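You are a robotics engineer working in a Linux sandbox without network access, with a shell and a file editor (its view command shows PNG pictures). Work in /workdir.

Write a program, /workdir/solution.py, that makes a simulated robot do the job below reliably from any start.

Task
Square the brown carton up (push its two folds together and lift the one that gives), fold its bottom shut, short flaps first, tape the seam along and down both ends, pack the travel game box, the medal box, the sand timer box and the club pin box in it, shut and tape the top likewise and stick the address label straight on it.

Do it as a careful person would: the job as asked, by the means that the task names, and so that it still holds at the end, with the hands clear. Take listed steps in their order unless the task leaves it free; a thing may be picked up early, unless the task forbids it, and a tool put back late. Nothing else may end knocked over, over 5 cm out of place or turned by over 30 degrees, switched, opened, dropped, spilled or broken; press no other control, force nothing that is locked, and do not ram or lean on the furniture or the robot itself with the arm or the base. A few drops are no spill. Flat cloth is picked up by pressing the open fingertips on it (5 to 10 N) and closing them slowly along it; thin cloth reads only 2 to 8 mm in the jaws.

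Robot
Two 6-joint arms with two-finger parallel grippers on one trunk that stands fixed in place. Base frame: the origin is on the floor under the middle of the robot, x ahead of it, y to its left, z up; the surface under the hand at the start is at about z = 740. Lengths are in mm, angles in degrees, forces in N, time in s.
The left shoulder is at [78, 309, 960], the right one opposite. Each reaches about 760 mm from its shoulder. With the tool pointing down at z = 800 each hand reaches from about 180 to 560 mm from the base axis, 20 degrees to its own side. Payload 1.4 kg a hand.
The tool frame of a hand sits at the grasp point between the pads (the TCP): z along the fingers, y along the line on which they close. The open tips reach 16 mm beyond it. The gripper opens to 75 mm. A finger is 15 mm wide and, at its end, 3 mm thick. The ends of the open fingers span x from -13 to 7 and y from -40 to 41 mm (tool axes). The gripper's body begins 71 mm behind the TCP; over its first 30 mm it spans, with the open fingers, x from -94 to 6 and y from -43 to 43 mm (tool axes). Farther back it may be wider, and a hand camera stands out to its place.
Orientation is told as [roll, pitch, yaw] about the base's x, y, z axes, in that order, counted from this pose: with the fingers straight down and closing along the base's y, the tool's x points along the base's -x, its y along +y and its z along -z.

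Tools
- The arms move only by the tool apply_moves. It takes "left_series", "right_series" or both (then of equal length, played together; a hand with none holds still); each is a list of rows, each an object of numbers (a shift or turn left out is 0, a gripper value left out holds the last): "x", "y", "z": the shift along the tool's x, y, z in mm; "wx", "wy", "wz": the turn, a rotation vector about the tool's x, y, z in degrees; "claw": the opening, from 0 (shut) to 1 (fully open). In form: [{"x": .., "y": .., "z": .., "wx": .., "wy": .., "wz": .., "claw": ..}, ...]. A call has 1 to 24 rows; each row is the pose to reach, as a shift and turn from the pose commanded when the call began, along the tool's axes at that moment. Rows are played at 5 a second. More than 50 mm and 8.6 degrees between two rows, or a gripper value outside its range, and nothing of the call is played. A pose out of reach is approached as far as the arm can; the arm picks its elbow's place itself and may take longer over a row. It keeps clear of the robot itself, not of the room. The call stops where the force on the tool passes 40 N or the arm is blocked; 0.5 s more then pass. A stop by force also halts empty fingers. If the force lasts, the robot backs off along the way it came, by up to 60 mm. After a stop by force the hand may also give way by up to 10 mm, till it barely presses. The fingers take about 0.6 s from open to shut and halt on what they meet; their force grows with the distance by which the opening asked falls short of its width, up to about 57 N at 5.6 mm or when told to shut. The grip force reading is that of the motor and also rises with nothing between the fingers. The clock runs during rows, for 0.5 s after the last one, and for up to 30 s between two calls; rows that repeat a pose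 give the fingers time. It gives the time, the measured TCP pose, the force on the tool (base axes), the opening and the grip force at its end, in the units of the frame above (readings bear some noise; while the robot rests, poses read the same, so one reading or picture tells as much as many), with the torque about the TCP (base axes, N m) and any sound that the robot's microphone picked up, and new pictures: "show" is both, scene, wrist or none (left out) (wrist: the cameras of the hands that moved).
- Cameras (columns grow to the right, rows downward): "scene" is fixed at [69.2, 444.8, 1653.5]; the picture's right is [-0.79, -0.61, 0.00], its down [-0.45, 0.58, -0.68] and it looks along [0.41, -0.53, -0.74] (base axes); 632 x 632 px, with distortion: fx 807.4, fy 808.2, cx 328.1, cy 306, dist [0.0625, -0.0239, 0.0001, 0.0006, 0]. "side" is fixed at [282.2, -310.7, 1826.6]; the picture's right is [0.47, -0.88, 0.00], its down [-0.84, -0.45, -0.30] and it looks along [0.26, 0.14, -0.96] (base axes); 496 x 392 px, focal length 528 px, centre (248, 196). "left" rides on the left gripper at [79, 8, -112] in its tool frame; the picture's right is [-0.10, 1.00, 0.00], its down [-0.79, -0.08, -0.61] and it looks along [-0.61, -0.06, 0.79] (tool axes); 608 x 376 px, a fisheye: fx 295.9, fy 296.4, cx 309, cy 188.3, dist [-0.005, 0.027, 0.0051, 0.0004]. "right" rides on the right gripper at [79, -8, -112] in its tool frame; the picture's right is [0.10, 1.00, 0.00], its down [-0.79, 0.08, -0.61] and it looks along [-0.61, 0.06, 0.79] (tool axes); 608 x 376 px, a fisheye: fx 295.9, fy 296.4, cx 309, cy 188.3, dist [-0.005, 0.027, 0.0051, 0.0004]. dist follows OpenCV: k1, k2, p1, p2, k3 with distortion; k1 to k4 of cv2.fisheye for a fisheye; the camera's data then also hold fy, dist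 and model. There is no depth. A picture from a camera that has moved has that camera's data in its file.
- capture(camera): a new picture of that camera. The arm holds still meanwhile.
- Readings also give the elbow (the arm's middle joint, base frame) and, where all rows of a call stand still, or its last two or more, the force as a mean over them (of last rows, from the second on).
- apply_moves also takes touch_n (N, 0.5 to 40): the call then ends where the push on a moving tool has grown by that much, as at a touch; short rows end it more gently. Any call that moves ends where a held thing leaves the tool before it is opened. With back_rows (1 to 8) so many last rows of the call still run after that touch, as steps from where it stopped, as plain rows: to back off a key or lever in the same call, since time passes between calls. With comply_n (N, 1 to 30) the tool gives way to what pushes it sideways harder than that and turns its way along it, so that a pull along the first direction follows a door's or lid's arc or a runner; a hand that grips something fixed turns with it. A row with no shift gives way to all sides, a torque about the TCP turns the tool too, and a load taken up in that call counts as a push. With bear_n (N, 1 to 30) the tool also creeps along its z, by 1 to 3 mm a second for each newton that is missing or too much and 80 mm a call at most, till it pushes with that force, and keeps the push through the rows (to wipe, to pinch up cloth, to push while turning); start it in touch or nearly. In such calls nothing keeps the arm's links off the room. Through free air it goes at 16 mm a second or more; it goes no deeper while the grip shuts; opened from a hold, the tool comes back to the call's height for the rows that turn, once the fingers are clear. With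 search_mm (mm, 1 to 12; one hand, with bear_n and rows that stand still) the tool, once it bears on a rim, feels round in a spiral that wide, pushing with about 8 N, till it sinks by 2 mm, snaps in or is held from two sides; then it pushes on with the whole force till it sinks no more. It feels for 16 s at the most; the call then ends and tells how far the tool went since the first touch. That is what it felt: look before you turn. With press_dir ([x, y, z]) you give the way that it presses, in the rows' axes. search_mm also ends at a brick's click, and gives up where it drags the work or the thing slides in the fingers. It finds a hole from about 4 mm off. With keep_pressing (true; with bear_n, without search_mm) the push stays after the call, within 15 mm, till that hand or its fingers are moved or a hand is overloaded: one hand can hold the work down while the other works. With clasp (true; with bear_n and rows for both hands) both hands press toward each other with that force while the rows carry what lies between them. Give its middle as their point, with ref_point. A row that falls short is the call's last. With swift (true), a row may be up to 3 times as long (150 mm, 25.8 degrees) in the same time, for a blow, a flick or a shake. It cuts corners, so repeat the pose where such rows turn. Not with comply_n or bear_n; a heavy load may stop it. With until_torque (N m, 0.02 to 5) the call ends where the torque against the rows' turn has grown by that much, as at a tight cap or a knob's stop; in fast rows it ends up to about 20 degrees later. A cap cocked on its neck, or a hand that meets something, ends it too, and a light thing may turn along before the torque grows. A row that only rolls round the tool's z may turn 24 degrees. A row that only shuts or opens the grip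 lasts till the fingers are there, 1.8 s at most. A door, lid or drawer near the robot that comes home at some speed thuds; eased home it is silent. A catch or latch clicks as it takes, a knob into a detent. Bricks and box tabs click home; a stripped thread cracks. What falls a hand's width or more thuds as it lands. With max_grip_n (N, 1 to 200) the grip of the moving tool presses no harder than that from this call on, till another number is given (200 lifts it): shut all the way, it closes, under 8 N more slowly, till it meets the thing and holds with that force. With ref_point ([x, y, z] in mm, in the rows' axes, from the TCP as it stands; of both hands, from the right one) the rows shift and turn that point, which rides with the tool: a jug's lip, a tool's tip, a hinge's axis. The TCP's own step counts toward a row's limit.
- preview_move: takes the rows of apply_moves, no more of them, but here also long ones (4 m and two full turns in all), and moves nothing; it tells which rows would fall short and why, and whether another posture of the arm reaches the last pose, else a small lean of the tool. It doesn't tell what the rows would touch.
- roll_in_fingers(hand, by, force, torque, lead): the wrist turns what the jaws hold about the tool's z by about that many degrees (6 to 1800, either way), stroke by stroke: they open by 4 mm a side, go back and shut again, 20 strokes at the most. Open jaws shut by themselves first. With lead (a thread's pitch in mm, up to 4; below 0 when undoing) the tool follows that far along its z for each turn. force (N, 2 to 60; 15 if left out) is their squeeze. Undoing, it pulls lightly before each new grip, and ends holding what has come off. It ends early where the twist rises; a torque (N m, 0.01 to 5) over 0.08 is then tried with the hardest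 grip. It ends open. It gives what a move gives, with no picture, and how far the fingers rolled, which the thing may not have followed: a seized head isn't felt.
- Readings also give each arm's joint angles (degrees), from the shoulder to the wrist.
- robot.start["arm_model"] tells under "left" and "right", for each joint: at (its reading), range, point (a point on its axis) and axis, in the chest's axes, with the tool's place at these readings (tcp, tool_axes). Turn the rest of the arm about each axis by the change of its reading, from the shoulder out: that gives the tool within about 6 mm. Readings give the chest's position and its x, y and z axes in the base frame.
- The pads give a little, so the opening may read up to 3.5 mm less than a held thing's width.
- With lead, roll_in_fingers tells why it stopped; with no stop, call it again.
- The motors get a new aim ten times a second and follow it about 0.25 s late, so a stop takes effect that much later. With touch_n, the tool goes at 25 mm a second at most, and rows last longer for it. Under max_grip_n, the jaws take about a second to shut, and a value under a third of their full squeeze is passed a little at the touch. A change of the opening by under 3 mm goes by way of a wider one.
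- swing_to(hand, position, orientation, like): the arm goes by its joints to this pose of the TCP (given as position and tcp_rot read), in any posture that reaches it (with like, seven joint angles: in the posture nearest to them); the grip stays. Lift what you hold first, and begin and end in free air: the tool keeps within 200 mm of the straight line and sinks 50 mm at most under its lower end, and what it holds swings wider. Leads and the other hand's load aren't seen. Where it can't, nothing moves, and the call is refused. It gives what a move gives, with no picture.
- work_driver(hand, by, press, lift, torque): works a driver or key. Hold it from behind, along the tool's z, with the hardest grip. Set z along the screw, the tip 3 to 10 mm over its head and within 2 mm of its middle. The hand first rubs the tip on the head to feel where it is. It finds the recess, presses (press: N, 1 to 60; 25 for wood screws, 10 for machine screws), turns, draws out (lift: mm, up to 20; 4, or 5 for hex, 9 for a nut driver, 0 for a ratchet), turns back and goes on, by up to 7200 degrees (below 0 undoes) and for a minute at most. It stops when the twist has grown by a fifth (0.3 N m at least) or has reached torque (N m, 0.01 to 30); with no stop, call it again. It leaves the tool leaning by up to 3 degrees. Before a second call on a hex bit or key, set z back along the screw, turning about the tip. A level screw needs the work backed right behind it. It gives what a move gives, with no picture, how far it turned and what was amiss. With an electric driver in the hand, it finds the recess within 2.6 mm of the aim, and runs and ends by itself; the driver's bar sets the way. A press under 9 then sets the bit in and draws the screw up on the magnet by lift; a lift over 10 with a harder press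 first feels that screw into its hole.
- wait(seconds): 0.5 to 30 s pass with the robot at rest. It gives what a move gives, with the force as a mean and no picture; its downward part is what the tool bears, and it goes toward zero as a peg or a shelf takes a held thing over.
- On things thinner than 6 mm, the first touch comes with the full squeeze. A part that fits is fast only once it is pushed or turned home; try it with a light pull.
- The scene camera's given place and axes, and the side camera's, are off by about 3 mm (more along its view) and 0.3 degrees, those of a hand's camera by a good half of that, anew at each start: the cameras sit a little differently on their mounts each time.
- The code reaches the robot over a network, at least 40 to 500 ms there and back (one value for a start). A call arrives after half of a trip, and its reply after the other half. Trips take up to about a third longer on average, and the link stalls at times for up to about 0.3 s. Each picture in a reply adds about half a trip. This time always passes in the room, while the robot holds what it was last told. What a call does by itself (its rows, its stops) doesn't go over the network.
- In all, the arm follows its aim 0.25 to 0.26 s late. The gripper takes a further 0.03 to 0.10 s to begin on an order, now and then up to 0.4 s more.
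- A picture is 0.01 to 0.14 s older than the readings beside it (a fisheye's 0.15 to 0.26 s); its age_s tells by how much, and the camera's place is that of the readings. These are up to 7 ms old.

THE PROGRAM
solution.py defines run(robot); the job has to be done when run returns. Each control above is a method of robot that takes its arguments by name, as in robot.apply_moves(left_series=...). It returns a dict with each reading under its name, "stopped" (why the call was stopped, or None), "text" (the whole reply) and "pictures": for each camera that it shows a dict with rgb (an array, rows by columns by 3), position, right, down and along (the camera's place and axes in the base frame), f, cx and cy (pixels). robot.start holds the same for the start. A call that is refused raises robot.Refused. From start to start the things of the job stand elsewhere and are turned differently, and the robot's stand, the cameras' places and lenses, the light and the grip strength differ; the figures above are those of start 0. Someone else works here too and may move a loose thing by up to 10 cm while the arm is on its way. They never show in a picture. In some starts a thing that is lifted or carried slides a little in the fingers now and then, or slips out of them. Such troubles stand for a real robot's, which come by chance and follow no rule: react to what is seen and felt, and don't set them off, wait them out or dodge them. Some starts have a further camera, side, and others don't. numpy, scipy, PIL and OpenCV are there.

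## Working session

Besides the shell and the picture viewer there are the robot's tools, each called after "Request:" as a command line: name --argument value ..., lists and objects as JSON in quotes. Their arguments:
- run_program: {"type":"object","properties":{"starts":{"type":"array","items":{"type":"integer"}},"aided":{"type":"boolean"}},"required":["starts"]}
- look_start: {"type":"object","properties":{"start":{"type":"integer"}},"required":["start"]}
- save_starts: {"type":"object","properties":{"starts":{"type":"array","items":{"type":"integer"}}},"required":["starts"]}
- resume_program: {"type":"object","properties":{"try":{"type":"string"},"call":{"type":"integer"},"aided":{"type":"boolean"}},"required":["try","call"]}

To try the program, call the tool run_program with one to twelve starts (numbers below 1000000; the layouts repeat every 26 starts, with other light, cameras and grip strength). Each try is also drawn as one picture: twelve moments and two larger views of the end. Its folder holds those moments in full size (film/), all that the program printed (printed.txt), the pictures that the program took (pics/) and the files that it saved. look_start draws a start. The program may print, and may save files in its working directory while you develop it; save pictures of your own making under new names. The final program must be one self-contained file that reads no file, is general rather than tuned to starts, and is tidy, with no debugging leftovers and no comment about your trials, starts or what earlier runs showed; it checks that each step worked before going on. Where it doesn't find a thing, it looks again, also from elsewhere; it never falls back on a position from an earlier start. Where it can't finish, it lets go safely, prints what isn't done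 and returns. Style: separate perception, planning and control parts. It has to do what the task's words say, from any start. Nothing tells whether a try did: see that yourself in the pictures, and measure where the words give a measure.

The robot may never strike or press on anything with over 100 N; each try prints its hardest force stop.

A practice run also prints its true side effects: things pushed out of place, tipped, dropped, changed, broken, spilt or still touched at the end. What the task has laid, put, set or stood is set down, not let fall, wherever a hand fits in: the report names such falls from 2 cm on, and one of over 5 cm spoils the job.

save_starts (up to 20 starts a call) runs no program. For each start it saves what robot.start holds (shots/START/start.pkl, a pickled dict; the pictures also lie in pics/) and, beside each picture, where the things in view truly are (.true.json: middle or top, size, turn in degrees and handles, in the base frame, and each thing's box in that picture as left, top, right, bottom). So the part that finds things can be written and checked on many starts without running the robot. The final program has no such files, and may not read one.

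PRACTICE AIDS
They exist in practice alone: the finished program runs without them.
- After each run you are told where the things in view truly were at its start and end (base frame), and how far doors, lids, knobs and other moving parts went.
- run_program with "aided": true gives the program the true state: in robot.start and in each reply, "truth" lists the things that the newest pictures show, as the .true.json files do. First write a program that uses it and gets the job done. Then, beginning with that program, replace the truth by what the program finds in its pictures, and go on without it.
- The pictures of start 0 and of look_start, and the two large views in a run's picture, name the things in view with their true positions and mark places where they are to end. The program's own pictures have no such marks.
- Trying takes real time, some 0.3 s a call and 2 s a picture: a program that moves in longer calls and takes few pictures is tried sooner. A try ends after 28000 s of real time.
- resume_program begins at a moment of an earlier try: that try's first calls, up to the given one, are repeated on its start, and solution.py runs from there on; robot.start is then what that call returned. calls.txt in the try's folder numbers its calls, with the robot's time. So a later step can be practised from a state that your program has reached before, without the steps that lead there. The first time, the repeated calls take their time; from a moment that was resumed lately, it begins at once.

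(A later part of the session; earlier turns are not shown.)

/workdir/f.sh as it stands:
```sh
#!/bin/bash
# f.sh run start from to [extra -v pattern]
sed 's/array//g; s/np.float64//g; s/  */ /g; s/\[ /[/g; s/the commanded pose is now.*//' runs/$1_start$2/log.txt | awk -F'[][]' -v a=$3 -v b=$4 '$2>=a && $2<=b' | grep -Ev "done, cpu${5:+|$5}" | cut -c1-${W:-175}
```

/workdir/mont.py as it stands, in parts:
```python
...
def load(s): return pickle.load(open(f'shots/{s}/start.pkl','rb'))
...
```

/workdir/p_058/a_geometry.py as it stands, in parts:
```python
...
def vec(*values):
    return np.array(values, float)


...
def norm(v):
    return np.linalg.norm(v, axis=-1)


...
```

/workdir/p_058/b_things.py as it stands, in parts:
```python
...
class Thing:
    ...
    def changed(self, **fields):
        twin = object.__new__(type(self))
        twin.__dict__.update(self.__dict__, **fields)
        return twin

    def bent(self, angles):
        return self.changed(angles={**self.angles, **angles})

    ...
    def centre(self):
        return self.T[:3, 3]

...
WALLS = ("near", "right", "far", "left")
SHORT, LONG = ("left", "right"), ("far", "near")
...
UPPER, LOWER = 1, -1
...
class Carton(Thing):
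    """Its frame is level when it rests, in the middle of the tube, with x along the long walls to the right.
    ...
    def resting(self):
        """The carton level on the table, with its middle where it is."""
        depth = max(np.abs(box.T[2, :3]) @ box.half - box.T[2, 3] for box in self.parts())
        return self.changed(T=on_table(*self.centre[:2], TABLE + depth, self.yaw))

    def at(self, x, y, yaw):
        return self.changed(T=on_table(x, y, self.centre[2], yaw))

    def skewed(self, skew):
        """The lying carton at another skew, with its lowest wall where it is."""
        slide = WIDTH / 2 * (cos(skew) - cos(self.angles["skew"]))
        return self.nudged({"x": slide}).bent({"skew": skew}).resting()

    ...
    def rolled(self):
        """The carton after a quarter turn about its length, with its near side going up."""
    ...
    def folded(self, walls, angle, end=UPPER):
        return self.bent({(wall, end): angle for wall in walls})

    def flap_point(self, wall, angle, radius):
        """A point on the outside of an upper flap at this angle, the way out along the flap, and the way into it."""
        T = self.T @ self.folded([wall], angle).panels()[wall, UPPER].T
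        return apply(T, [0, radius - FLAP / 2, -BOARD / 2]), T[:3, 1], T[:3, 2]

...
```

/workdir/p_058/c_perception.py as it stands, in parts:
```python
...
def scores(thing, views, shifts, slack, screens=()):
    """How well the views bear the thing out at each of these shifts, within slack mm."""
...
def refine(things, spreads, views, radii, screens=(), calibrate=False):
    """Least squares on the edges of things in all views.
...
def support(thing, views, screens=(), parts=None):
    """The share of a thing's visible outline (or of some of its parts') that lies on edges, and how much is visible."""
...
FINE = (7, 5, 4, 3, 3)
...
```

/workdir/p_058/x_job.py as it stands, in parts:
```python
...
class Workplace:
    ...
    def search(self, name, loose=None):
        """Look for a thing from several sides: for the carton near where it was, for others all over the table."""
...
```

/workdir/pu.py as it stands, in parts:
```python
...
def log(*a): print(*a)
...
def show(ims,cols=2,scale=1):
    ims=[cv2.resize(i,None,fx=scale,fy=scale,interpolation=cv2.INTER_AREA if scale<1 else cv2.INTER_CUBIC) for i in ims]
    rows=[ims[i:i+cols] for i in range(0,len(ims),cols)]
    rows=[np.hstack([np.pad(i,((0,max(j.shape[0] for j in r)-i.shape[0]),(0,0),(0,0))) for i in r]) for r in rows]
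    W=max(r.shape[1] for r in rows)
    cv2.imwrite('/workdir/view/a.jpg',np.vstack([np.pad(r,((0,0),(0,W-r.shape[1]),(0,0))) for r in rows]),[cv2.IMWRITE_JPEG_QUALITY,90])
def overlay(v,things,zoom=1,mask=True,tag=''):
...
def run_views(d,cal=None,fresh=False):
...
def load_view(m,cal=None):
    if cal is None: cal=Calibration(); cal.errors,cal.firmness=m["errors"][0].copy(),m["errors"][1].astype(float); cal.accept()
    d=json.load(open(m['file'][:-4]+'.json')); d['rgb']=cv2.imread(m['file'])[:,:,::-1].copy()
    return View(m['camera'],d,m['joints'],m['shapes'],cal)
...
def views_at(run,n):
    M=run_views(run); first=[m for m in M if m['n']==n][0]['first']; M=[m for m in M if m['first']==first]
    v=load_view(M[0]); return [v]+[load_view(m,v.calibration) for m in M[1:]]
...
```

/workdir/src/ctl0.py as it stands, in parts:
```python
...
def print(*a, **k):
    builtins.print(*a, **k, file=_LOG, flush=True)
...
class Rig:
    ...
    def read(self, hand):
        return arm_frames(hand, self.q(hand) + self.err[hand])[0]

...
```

```bash
cd /workdir; W=170 ./f.sh 058 125 184 376 "   fold | fold [0-9]|held as|crease|travel" | cut -c1-160; echo; W=170 ./f.sh 058 110 135 262 "   fold | fold [0-9]|held as|crease|travel" | cut -c1-160
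```

```text
[184] locate 1.3 [392.3 -173.5 865.5] -87.6 support 0.77/121 tint 0.99 {'skew': 93}
[184] locate 1.3 [388.6 -139.7 807.1] -82.8 support 0.44/0 tint 0.96 {'skew': 122}
[184] locate 1.3 [372.3 -138.8 806.5] -83.7 support 0.43/0 tint 0.94 {'skew': 123}
[184] truth [382.5 -178. 866. ] -90.0 fbf0 kbf0 kw86 lbf0 ltf0 lw94 rbf0 rtf0 rw94
[184] learnt [392. -173.1 865.5] -87.4 0.77 [93]
[184] == 3 fold the short flaps of the bottom t=305
[190] locate 1.3 [388.6 -174.6 865.5] -91.1 support 0.70/94 tint 1.00 {'skew': 94, 'left': 92, 'right': -1}
[190] locate 1.0 [390. -174.2 865.5] -90.3 support 0.71/89 tint 1.00 {'skew': 95, 'left': 87, 'right': -1}
[190] truth [382.5 -178. 866. ] -90.0 fbf0 kbf0 kw86 lbf0 ltf0 lw94 rbf0 rtf0 rw94
[190] learnt [388.5 -174.3 865.5] -91.1 0.69 [93, -2]
[206] [385.5 -177.5 866. ] -85.0 fbf0 kbf0 kw91 lbf2 ltf0 lw89 rbf100 rtf0 rw89
[213] [387. -172.5 866. ] -86.0 fbf0 kbf0 kw93 lbf115 ltf0 lw87 rbf58 rtf0 rw87
[220] locate 1.3 [396.9 -170.5 865.5] -85.0 support 0.75/184 tint 0.92 {'skew': 88, 'right': 60, 'left': 63}
[220] truth [387. -172.5 866. ] -86.0 fbf0 ftf0 kbf0 kw92 lbf67 ltf0 lw88 rbf58 rw88
[220] learnt [396.6 -170.5 865.5] -85.1 0.69 [65, 60]
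[225] locate 1.3 [396.4 -168.5 865.5] -85.2 support 0.90/254 tint 0.96 {'skew': 88, 'right': 58, 'left': 67}
[225] truth [387. -172.5 866. ] -86.0 fbf0 ftf0 kbf0 kw92 lbf67 ltf0 lw88 rbf58 rw88
[225] learnt [397.5 -168.3 865.5] -85.0 0.90 []
[237] pinch [-1.7 -1.3 -3.9] [0.2 0.1 0.3] 14.4
[238] [390.5 -171.5 867. ] -87.0 fbf0 ftf0 kbf0 ktf1 kw93 lbf162 ltf0 lw87 rbf58
[244] locate 1.3 [398.7 -162. 865.5] -87.0 support 0.89/207 tint 1.00 {'skew': 87, 'right': 59, 'left': 93}
[244] truth [389. -167.5 866. ] -88.0 fbf0 ftf0 kbf0 kw93 lbf111 lw87 rbf58 rtf0 rw87
[244] learnt [398.2 -161.9 865.5] -87.2 0.87 []
[253] TEXT ['stopped in row 2 (right hand): the held thing left the tool; 
[256] TEXT ['stopped in row 2 (right hand): the held thing left the tool; 
[258] pinch [0.2 -0.3 0.6] [-0. -0.1 0.4] 13.8
[259] [389. -170.5 867. ] -87.0 fbf0 ftf0 kbf0 ktf1 kw93 lbf95 rbf165 rtf0 rw87
[269] locate 1.3 [395.8 -167.9 865.5] -86.8 support 0.85/299 tint 0.98 {'skew': 88, 'left': 97, 'right': 6}
[269] truth [387.5 -173.5 866. ] -87.0 fbf0 ftf0 kbf0 kw93 lbf95 ltf0 lw87 rbf99 rw87
[269] learnt [395.6 -168.4 865.5] -86.9 0.83 [95, 7]
[269] TROUBLE fold_short_flaps:2721 a short flap does not stay down
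[278] locate 1.3 [395.2 -167.9 865.5] -86.1 support 0.85/332 tint 0.97 {'skew': 87, 'right': 10, 'left': 95, 'near': -1, 'far': -1}
[278] truth [387.5 -173.5 866. ] -87.0 fbf0 ftf0 kbf0 kw93 lbf95 ltf0 lw87 rbf99 rw87
[278] learnt [395.3 -167.9 865.5] -86.1 0.85 [87, -1, 11, -1, 95]
[283] locate 1.3 [395.4 -168.1 865.5] -85.2 support 0.74/109 tint 0.97 {'skew': 87, 'left': 95, 'right': 5}
[283] truth [387.5 -173.5 866. ] -87.0 fbf0 kbf0 kw93 lbf95 ltf0 lw87 rbf99 rtf0 rw87
[283] learnt [395.3 -168.2 865.5] -85.6 0.74 [94, 2]
[298] [386.5 -182. 866. ] -88.0 fbf0 kbf0 kw93 lbf95 ltf0 lw87 rbf101 rtf0 rw87
[305] locate 1.3 [397.1 -177.4 865.5] -86.8 support 0.81/215 tint 1.00 {'skew': 86, 'right': 59, 'left': 95}
[305] truth [386.5 -182. 866. ] -88.0 fbf0 ftf0 kbf0 kw93 lbf95 ltf0 lw87 rbf99 rw87
[305] learnt [397.8 -177.4 865.5] -86.8 0.79 [95, 60]
[309] locate 1.3 [396.4 -175.4 865.5] -87.0 support 0.89/223 tint 0.97 {'skew': 87, 'right': 58, 'left': 97}
[309] truth [386.5 -182. 866. ] -88.0 fbf0 ftf0 kbf0 kw93 lbf95 lw87 rbf99 rtf0 rw87
[309] learnt [396.6 -175. 865.5] -86.9 0.89 []
[319] TEXT ['stopped in row 2 (right hand): the held thing left the tool; 
[321] pinch [-1.4 -1.2 -2.2] [-0.1 -0.2 -1.2] 13.5
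[322] [388. -182.5 866. ] -87.0 fbf0 ftf0 kbf0 kw93 lbf95 lw87 rbf164 rtf0 rw87
[332] locate 1.3 [393.1 -181.2 865.5] -86.0 support 0.85/285 tint 0.98 {'skew': 87, 'left': 96, 'right': 6}
[332] truth [385. -187. 866.] -87.0 fbf0 ftf0 kbf0 kw93 lbf95 ltf0 lw87 rbf100 rw87
[332] learnt [393.3 -181.4 865.5] -86.0 0.84 [95, 6]
[332] TROUBLE fold_short_flaps:2721 a short flap does not stay down
[341] locate 1.3 [392.9 -181.9 865.5] -85.9 support 0.81/296 tint 0.98 {'skew': 87, 'left': 95, 'near': -1, 'right': 7, 'far': 0}
[341] truth [385. -187. 866.] -87.0 fbf0 ftf0 kbf0 kw93 lbf95 ltf0 lw87 rbf100 rtf0 rw87
[341] learnt [393.1 -182.1 865.5] -85.8 0.79 [87, -1, 7, 0, 95]
[347] locate 1.3 [393. -181.8 865.5] -85.4 support 0.79/125 tint 0.97 {'skew': 86, 'right': 100, 'left': 93}
[347] truth [385. -187. 866.] -87.0 fbf0 ftf0 kbf0 kw93 lbf95 ltf0 lw87 rbf100 rtf0 rw87
[347] learnt [392.9 -182. 865.5] -85.6 0.76 [94, 100]
[353] [385. -189.5 866. ] -87.0 fbf0 ftf0 kbf0 kw93 lbf95 ltf0 lw87 rbf116 rtf0 rw87
[360] locate 1.3 [396.2 -186.6 865.5] -86.3 support 0.81/215 tint 1.00 {'skew': 87, 'left': 97, 'right': 1}
[360] truth [385. -190. 866.] -87.0 fbf0 ftf0 kbf0 kw93 lbf95 ltf0 lw87 rbf100 rtf0 rw87
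[360] learnt [397. -186.5 865.5] -86.2 0.77 [97, 1]
[360] TROUBLE fold_short_flaps:2714 > fold:2670 a flap does not stay folded
[369] locate 1.3 [394.3 -185.9 865.5] -86.4 support 0.91/325 tint 0.98 {'skew': 87, 'right': 100, 'left': 97, 'near': -1, 'far': 0}
[369] truth [385. -190. 866.] -87.0 fbf0 kbf0 kw93 lbf95 ltf0 lw87 rbf100 rtf0 rw87
[369] learnt [395. -186.2 865.5] -86.3 0.85 [87, -2, 99, 0, 96]
[374] locate 1.3 [396.2 -184.8 865.5] -86.2 support 0.87/235 tint 1.00 {'skew': 86, 'right': 100, 'left': 97}
[374] truth [385. -190. 866.] -87.0 fbf0 kbf0 kw93 lbf95 ltf0 lw87 rbf100 rtf0 rw87
[374] learnt [396.9 -185.1 865.5] -86.1 0.86 [97, 101]
[374] == 4 fold the long flaps of the bottom t=590

[135] locate 1.3 [403.6 -175.8 865.5] -96.4 support 0.92/233 tint 1.00 {'skew': 92}
[135] locate 1.3 [450.9 -177.1 818.4] -95.0 support 0.39/0 tint 1.00 {'skew': 93}
[135] locate 1.3 [398.8 -168.2 818.4] -101.8 support 0.31/-0 tint 0.95 {'skew': 93}
[135] truth [400. -174.5 866. ] -97.0 ftf0 kbf0 ktf0 kw89 lbf0 ltf0 lw91 rbf0 rtf0 rw91
[135] learnt [403.4 -176.2 865.5] -96.1 0.91 [91]
[135] == 3 fold the short flaps of the bottom t=292
[140] locate 1.3 [404.4 -175.3 865.5] -96.5 support 0.89/195 tint 1.00 {'skew': 93, 'left': -1, 'right': -1}
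[140] truth [400. -174.5 866. ] -97.0 fbf0 kbf0 kw89 lbf0 ltf0 lw91 rbf0 rtf0 rw91
[140] learnt [404.6 -175.7 865.5] -96.1 0.89 [-1, -1]
[156] [401.5 -174.5 866. ] -94.0 fbf0 kbf0 kw92 lbf3 ltf0 lw88 rbf101 rtf0 rw88
[173] [403. -178. 866.] -95.0 fbf0 kbf0 kw93 lbf105 ltf0 lw87 rbf59 rtf0 rw87
[180] locate 1.3 [407.1 -176.1 865.5] -94.9 support 0.86/323 tint 0.87 {'skew': 87, 'right': 57, 'left': 60}
[180] truth [403. -175.5 866. ] -95.0 fbf0 ftf0 kbf0 kw93 lbf62 ltf0 lw87 rbf59 rw87
[180] learnt [407. -175.9 865.5] -95.0 0.86 [60, 57]
[185] locate 1.3 [407.2 -177.7 865.5] -95.0 support 0.93/317 tint 0.89 {'skew': 87, 'right': 56, 'left': 60}
[185] truth [403. -175.5 866. ] -95.0 fbf0 ftf0 kbf0 kw93 lbf62 ltf0 lw87 rbf59 rw87
[185] learnt [407.6 -177.6 865.5] -95.0 0.93 []
[196] TEXT ['stopped in row 2 (right hand): the held thing left the tool; 
[198] TEXT ['stopped in row 2 (right hand): the held thing left the tool; 
[201] pinch [2.8 -0.2 -1.7] [0.4 -0. -0.3] 13.8
[202] [403. -179. 866.] -96.0 fbf0 ftf0 kbf0 ktf1 kw93 lbf164 ltf0 lw87 rbf59
[209] locate 1.3 [406.1 -174.2 865.5] -98.2 support 0.87/225 tint 1.00 {'skew': 87, 'right': 57, 'left': 94}
[209] truth [401.5 -174.5 866. ] -98.0 fbf0 ftf0 kbf0 kw93 lbf116 lw87 rbf59 rtf0 rw87
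[209] learnt [406.4 -174.2 865.5] -98.1 0.86 []
[219] pinch [-0.5 -0.6 -2.9] [-0.1 -0.6 0.9] 17.2
[220] [402.5 -179.5 866.5] -97.0 fbf0 ftf0 kbf0 ktf1 kw93 lbf98 rbf163 rtf0 rw87
[230] locate 1.3 [405.1 -181.4 865.5] -96.8 support 0.86/284 tint 0.94 {'skew': 88, 'right': 28, 'left': 97}
[230] truth [400. -181.5 866. ] -97.0 fbf0 ftf0 kbf0 kw93 lbf98 lw87 rbf99 rtf0 rw87
[230] learnt [405.4 -181.6 865.5] -96.8 0.84 [97, 28]
[230] TROUBLE fold_short_flaps:2721 a short flap does not stay down
[239] locate 1.3 [404.3 -181. 865.5] -96.3 support 0.84/393 tint 0.96 {'skew': 87, 'left': 99, 'near': -1, 'right': 5, 'far': -1}
[239] truth [400. -181.5 866. ] -97.0 fbf0 kbf0 kw93 lbf98 ltf0 lw87 rbf99 rtf0 rw87
[239] learnt [404.6 -181.3 865.5] -96.2 0.85 [87, -1, 5, -1, 99]
[244] locate 1.3 [403.8 -182.5 865.5] -96.8 support 0.85/232 tint 0.94 {'skew': 87, 'right': 101, 'left': 97}
[244] truth [400. -181.5 866. ] -97.0 fbf0 kbf0 kw93 lbf98 ltf0 lw87 rbf99 rtf0 rw87
[244] learnt [403.8 -182. 865.5] -96.8 0.83 [97, 101]
[250] [400.5 -183. 866. ] -97.0 fbf0 kbf0 kw93 lbf98 ltf0 lw87 rbf117 rtf0 rw87
[257] locate 1.3 [406.2 -183.4 865.5] -96.7 support 0.91/348 tint 0.94 {'skew': 87, 'right': 102, 'left': 100}
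[257] truth [400.5 -183.5 866. ] -98.0 fbf0 ftf0 kbf0 kw93 lbf98 ltf0 lw87 rbf99 rw87
[257] learnt [406.5 -183.2 865.5] -96.6 0.90 [100, 102]
[262] locate 1.3 [406.2 -183.3 865.5] -96.7 support 0.93/360 tint 0.94 {'skew': 87, 'right': 101, 'left': 100}
[262] truth [400.5 -183.5 866. ] -98.0 fbf0 ftf0 kbf0 kw93 lbf98 ltf0 lw87 rbf99 rw87
[262] learnt [406.4 -183.1 865.5] -96.7 0.92 [100, 101]
[262] == 4 fold the long flaps of the bottom t=534
```

```bash
cd /workdir; cat > t_fl0.py <<'E'
from pu import *
import re
out=[]
for d in sorted(glob.glob('runs/05[5-8]_start*')):
    r=d[5:]; L=open(d+'/log.txt').read().split('\n'); M=run_views(r); step=0; known={}
    for i,l in enumerate(L):
        m=re.match(r"\[\d+\] == (\d+)",l)
        if m: step=int(m[1])
        m=re.match(r"\[(\d+)\]\s+learnt \[(.*?)\] (\S+) \S+ \[(.*)\]",l)
        if not m or not m[4] or ',' not in m[4] or step not in (3,4,8,9,10,11,12,13): continue
        n=int(m[1]); c=vec(*map(float,m[2].split())); yaw=float(m[3])
        mm=[x for x in M if x['n']==n][0]; group=[x for x in M if x['first']==mm['first']]; T=mm['truth']
        end='bottom' if step<6 else 'top'
        carton=Carton(c[0],c[1],yaw).skewed(90).rolled().at(c[0],c[1],yaw)
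        if step>6: carton=carton.folded(WALLS,90,LOWER).resting()
        if abs(carton.centre[2]-c[2])>2: continue
        sk=[re.search(r"'skew': (\d+)",x) for x in L[max(0,i-6):i] if 'locate' in x and x.startswith(f'[{n}]')]
        if not sk or not sk[0]: continue
        carton=carton.bent({'skew':float(sk[0][1])}); ang={}
        for k,t in T.items():
            if end+' flap' in k:
                w=min(WALLS,key=lambda w:norm(carton.flap_point(w,t['now'],37)[0]-t['centre'])) if k.split()[2] in('front','back') else k.split()[2]
                ang[w]=t['now']
        for w in WALLS:
            if w not in ang and (w in LONG and step not in (4,13)): ang[w]=0
            if w not in ang and (w in SHORT and step in (4,13)): ang[w]=95
        if len(ang)<4: continue
        out.append(dict(run=r,n=n,step=step,group=group,T=carton.T,angles=carton.bent({(w,UPPER):a for w,a in ang.items()}).angles))
pickle.dump(out,open('flapset.pkl','wb')); print(len(out))
E
OMP_NUM_THREADS=1 python3 t_fl0.py; cat > t_a.py <<'E'
from pu import *
D=pickle.load(open('flapset.pkl','rb')); ims=[]
for d in D:
    if (d['run'],d['n']) in (('058_start125',269),('058_start125',190)):
        V=views_at(d['run'],d['n']); c=Carton(0,0,0).changed(T=d['T'],angles=d['angles'],lying=False)
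        ims+=[overlay(v,[c],1,False,d['n'])[:400] for v in V]
show(ims,3,1)
E
OMP_NUM_THREADS=1 python3 t_a.py
```

```text
151
```

View /workdir/view/a.jpg

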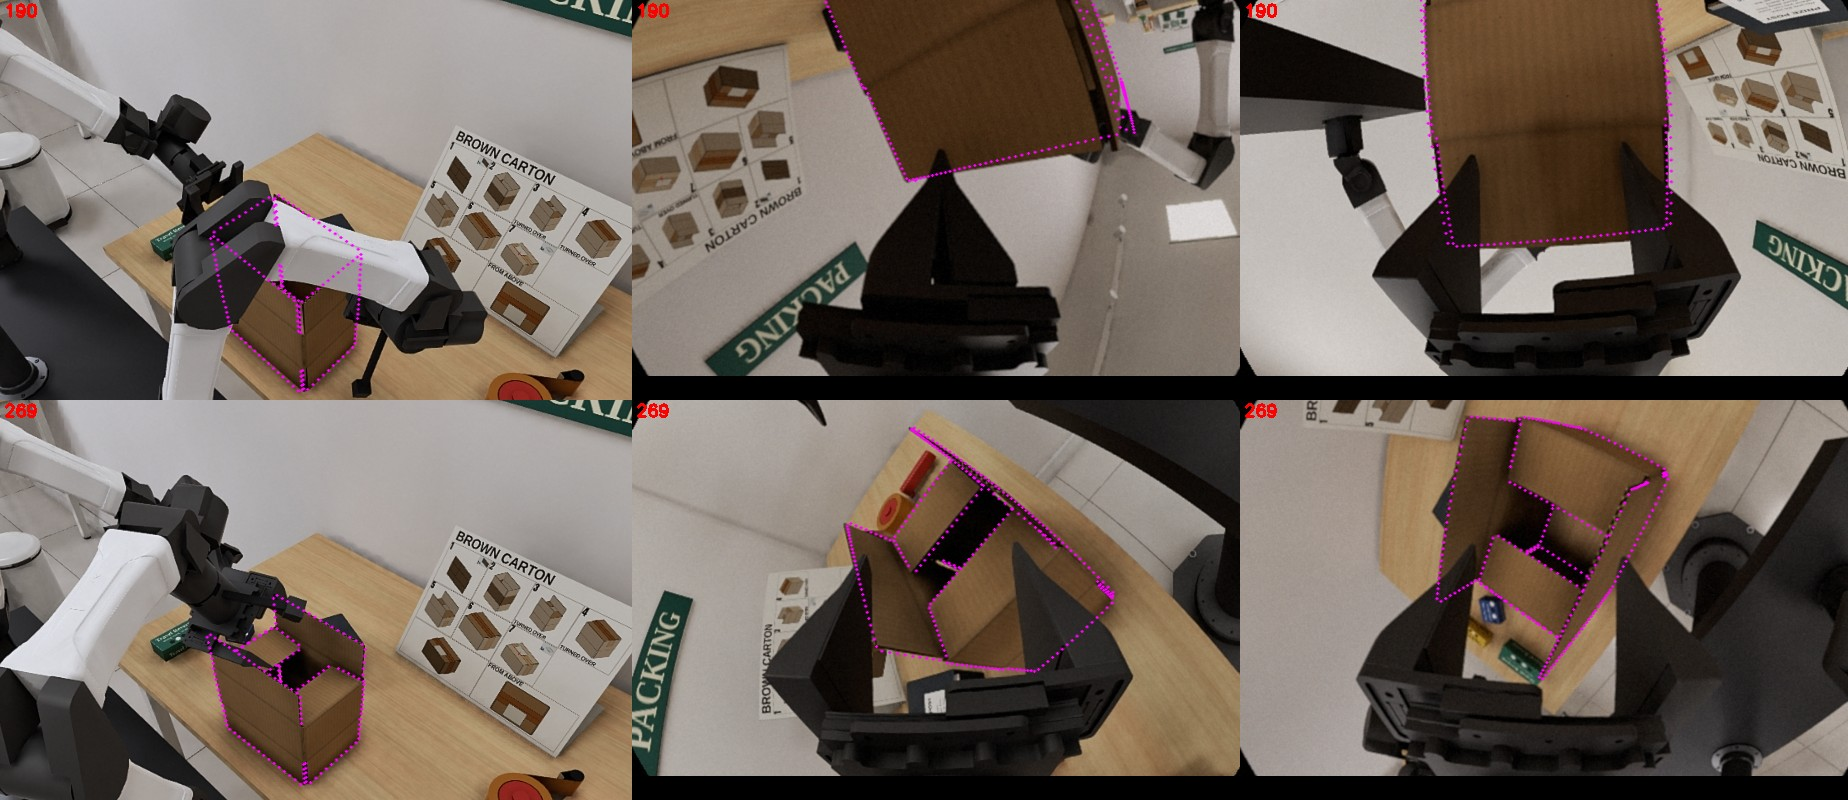

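```bash
cd /workdir; cat > t_fl1.py <<'E'
from pu import *
D=pickle.load(open('flapset.pkl','rb')); part=int(sys.argv[1]); R=[]
A=np.arange(-20,112,3)
for d in D[part::2]:
    G=d['group']; v=load_view(G[0]); V=[v]+[load_view(m,v.calibration) for m in G[1:]]
    c=Carton(0,0,0).changed(T=d['T'],angles=d['angles'],lying=False)
    c,=refine([c],[{"x":15.,"y":15.,"rz":8.,"skew":5.}],V,FINE)
    for w in (SHORT if d['step'] not in (4,13) else LONG):
        opts=[c.bent({(w,UPPER):float(a)}) for a in A]
        S=[scores(o,V,np.zeros((1,3)),3)[0] for o in opts]; F=np.array([support(o,V) for o in opts])
        R.append(dict(run=d['run'],n=d['n'],wall=w,true=d['angles'][w,UPPER],S=np.array(S),share=F[:,0],vis=F[:,1]))
    pickle.dump(R,open(f'flapres{part}.pkl','wb'))
E
export OMP_NUM_THREADS=1; time (timeout 560 python3 t_fl1.py 0 & timeout 560 python3 t_fl1.py 1; wait); cat > t_fl2.py <<'E'
import pickle,numpy as np
R=pickle.load(open('flapres0.pkl','rb'))+pickle.load(open('flapres1.pkl','rb')); A=np.arange(-20,112,3); print(len(R))
def ev(name,f):
    m=[]
    for r in R:
        s=f(r); near=np.abs(A-min(r['true'],110))<=7; far=np.abs(A-r['true'])>20; m.append(s[near].max()-s[far].max())
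    m=np.array(m); print(name,'wrong',(m<0).sum(),'pct',np.percentile(m,[0,1,3,5,10,25,50]).round(1)); return m
ev('now',lambda r:r['S'])
for lam in (.4,.5,.6,.7,.8): m=ev(f'lam{lam}',lambda r:r['vis']*(r['share']-lam))
m=ev('rel',lambda r:r['vis']*(r['share']-r['share'].max()+.15))
m=ev('share',lambda r:r['share']*np.median(r['vis']))
m=ev('lam.6',lambda r:r['vis']*(r['share']-.6))
for i in np.argsort(m)[:14]:
    r=R[i]; s=r['vis']*(r['share']-.6); print(r['run'],r['n'],r['wall'],round(r['true']),A[s.argmax()],m[i].round(1),r['share'].max().round(2),int(r['vis'].mean()))
E
python3 t_fl2.py
```

```text
302
now wrong 35 pct [-20.7 -14.9 -10.3  -6.2  -1.2   5.7  12.8]
lam0.4 wrong 16 pct [-14.6  -6.   -2.6  -0.2   4.6  11.3  19.4]
lam0.5 wrong 12 pct [-10.5  -4.5  -1.    1.5   5.   12.5  21.3]
lam0.6 wrong 9 pct [-10.6  -4.    0.8   3.6   6.4  14.   21.2]
lam0.7 wrong 5 pct [-11.   -0.9   1.2   3.6   7.3  13.9  21.2]
lam0.8 wrong 7 pct [-14.   -2.2   1.8   4.2   7.2  13.9  21.3]
rel wrong 5 pct [-12.   -0.7   2.5   3.6   7.1  14.2  21.1]
share wrong 9 pct [-16.7  -3.8   0.8   3.8   6.3  14.2  21.7]
lam.6 wrong 9 pct [-10.6  -4.    0.8   3.6   6.4  14.   21.2]
056_start70 944 right 56 40 -10.6 0.88 366
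058_start125 897 right 0 82 -4.4 0.91 430
056_start75 776 right 57 106 -4.4 0.88 399
058_start125 808 right 0 76 -4.0 0.91 574
056_start70 966 right 56 88 -2.8 0.92 436
058_start125 975 right 56 106 -1.8 0.88 388
056_start62 392 right 59 82 -1.6 0.89 542
058_start104 851 right 57 88 -1.2 0.92 437
056_start62 910 right 57 85 -0.2 0.92 463
055_start42 727 left 96 97 0.8 0.95 377
056_start75 737 right 0 1 1.4 0.8 304
055_start27 181 right 98 103 3.0 0.88 539
058_start125 220 right 58 61 3.2 0.79 443
057_start86 142 right 56 58 3.2 0.87 481
real	2m41.610s
user	5m17.720s
sys	0m0.695s
```

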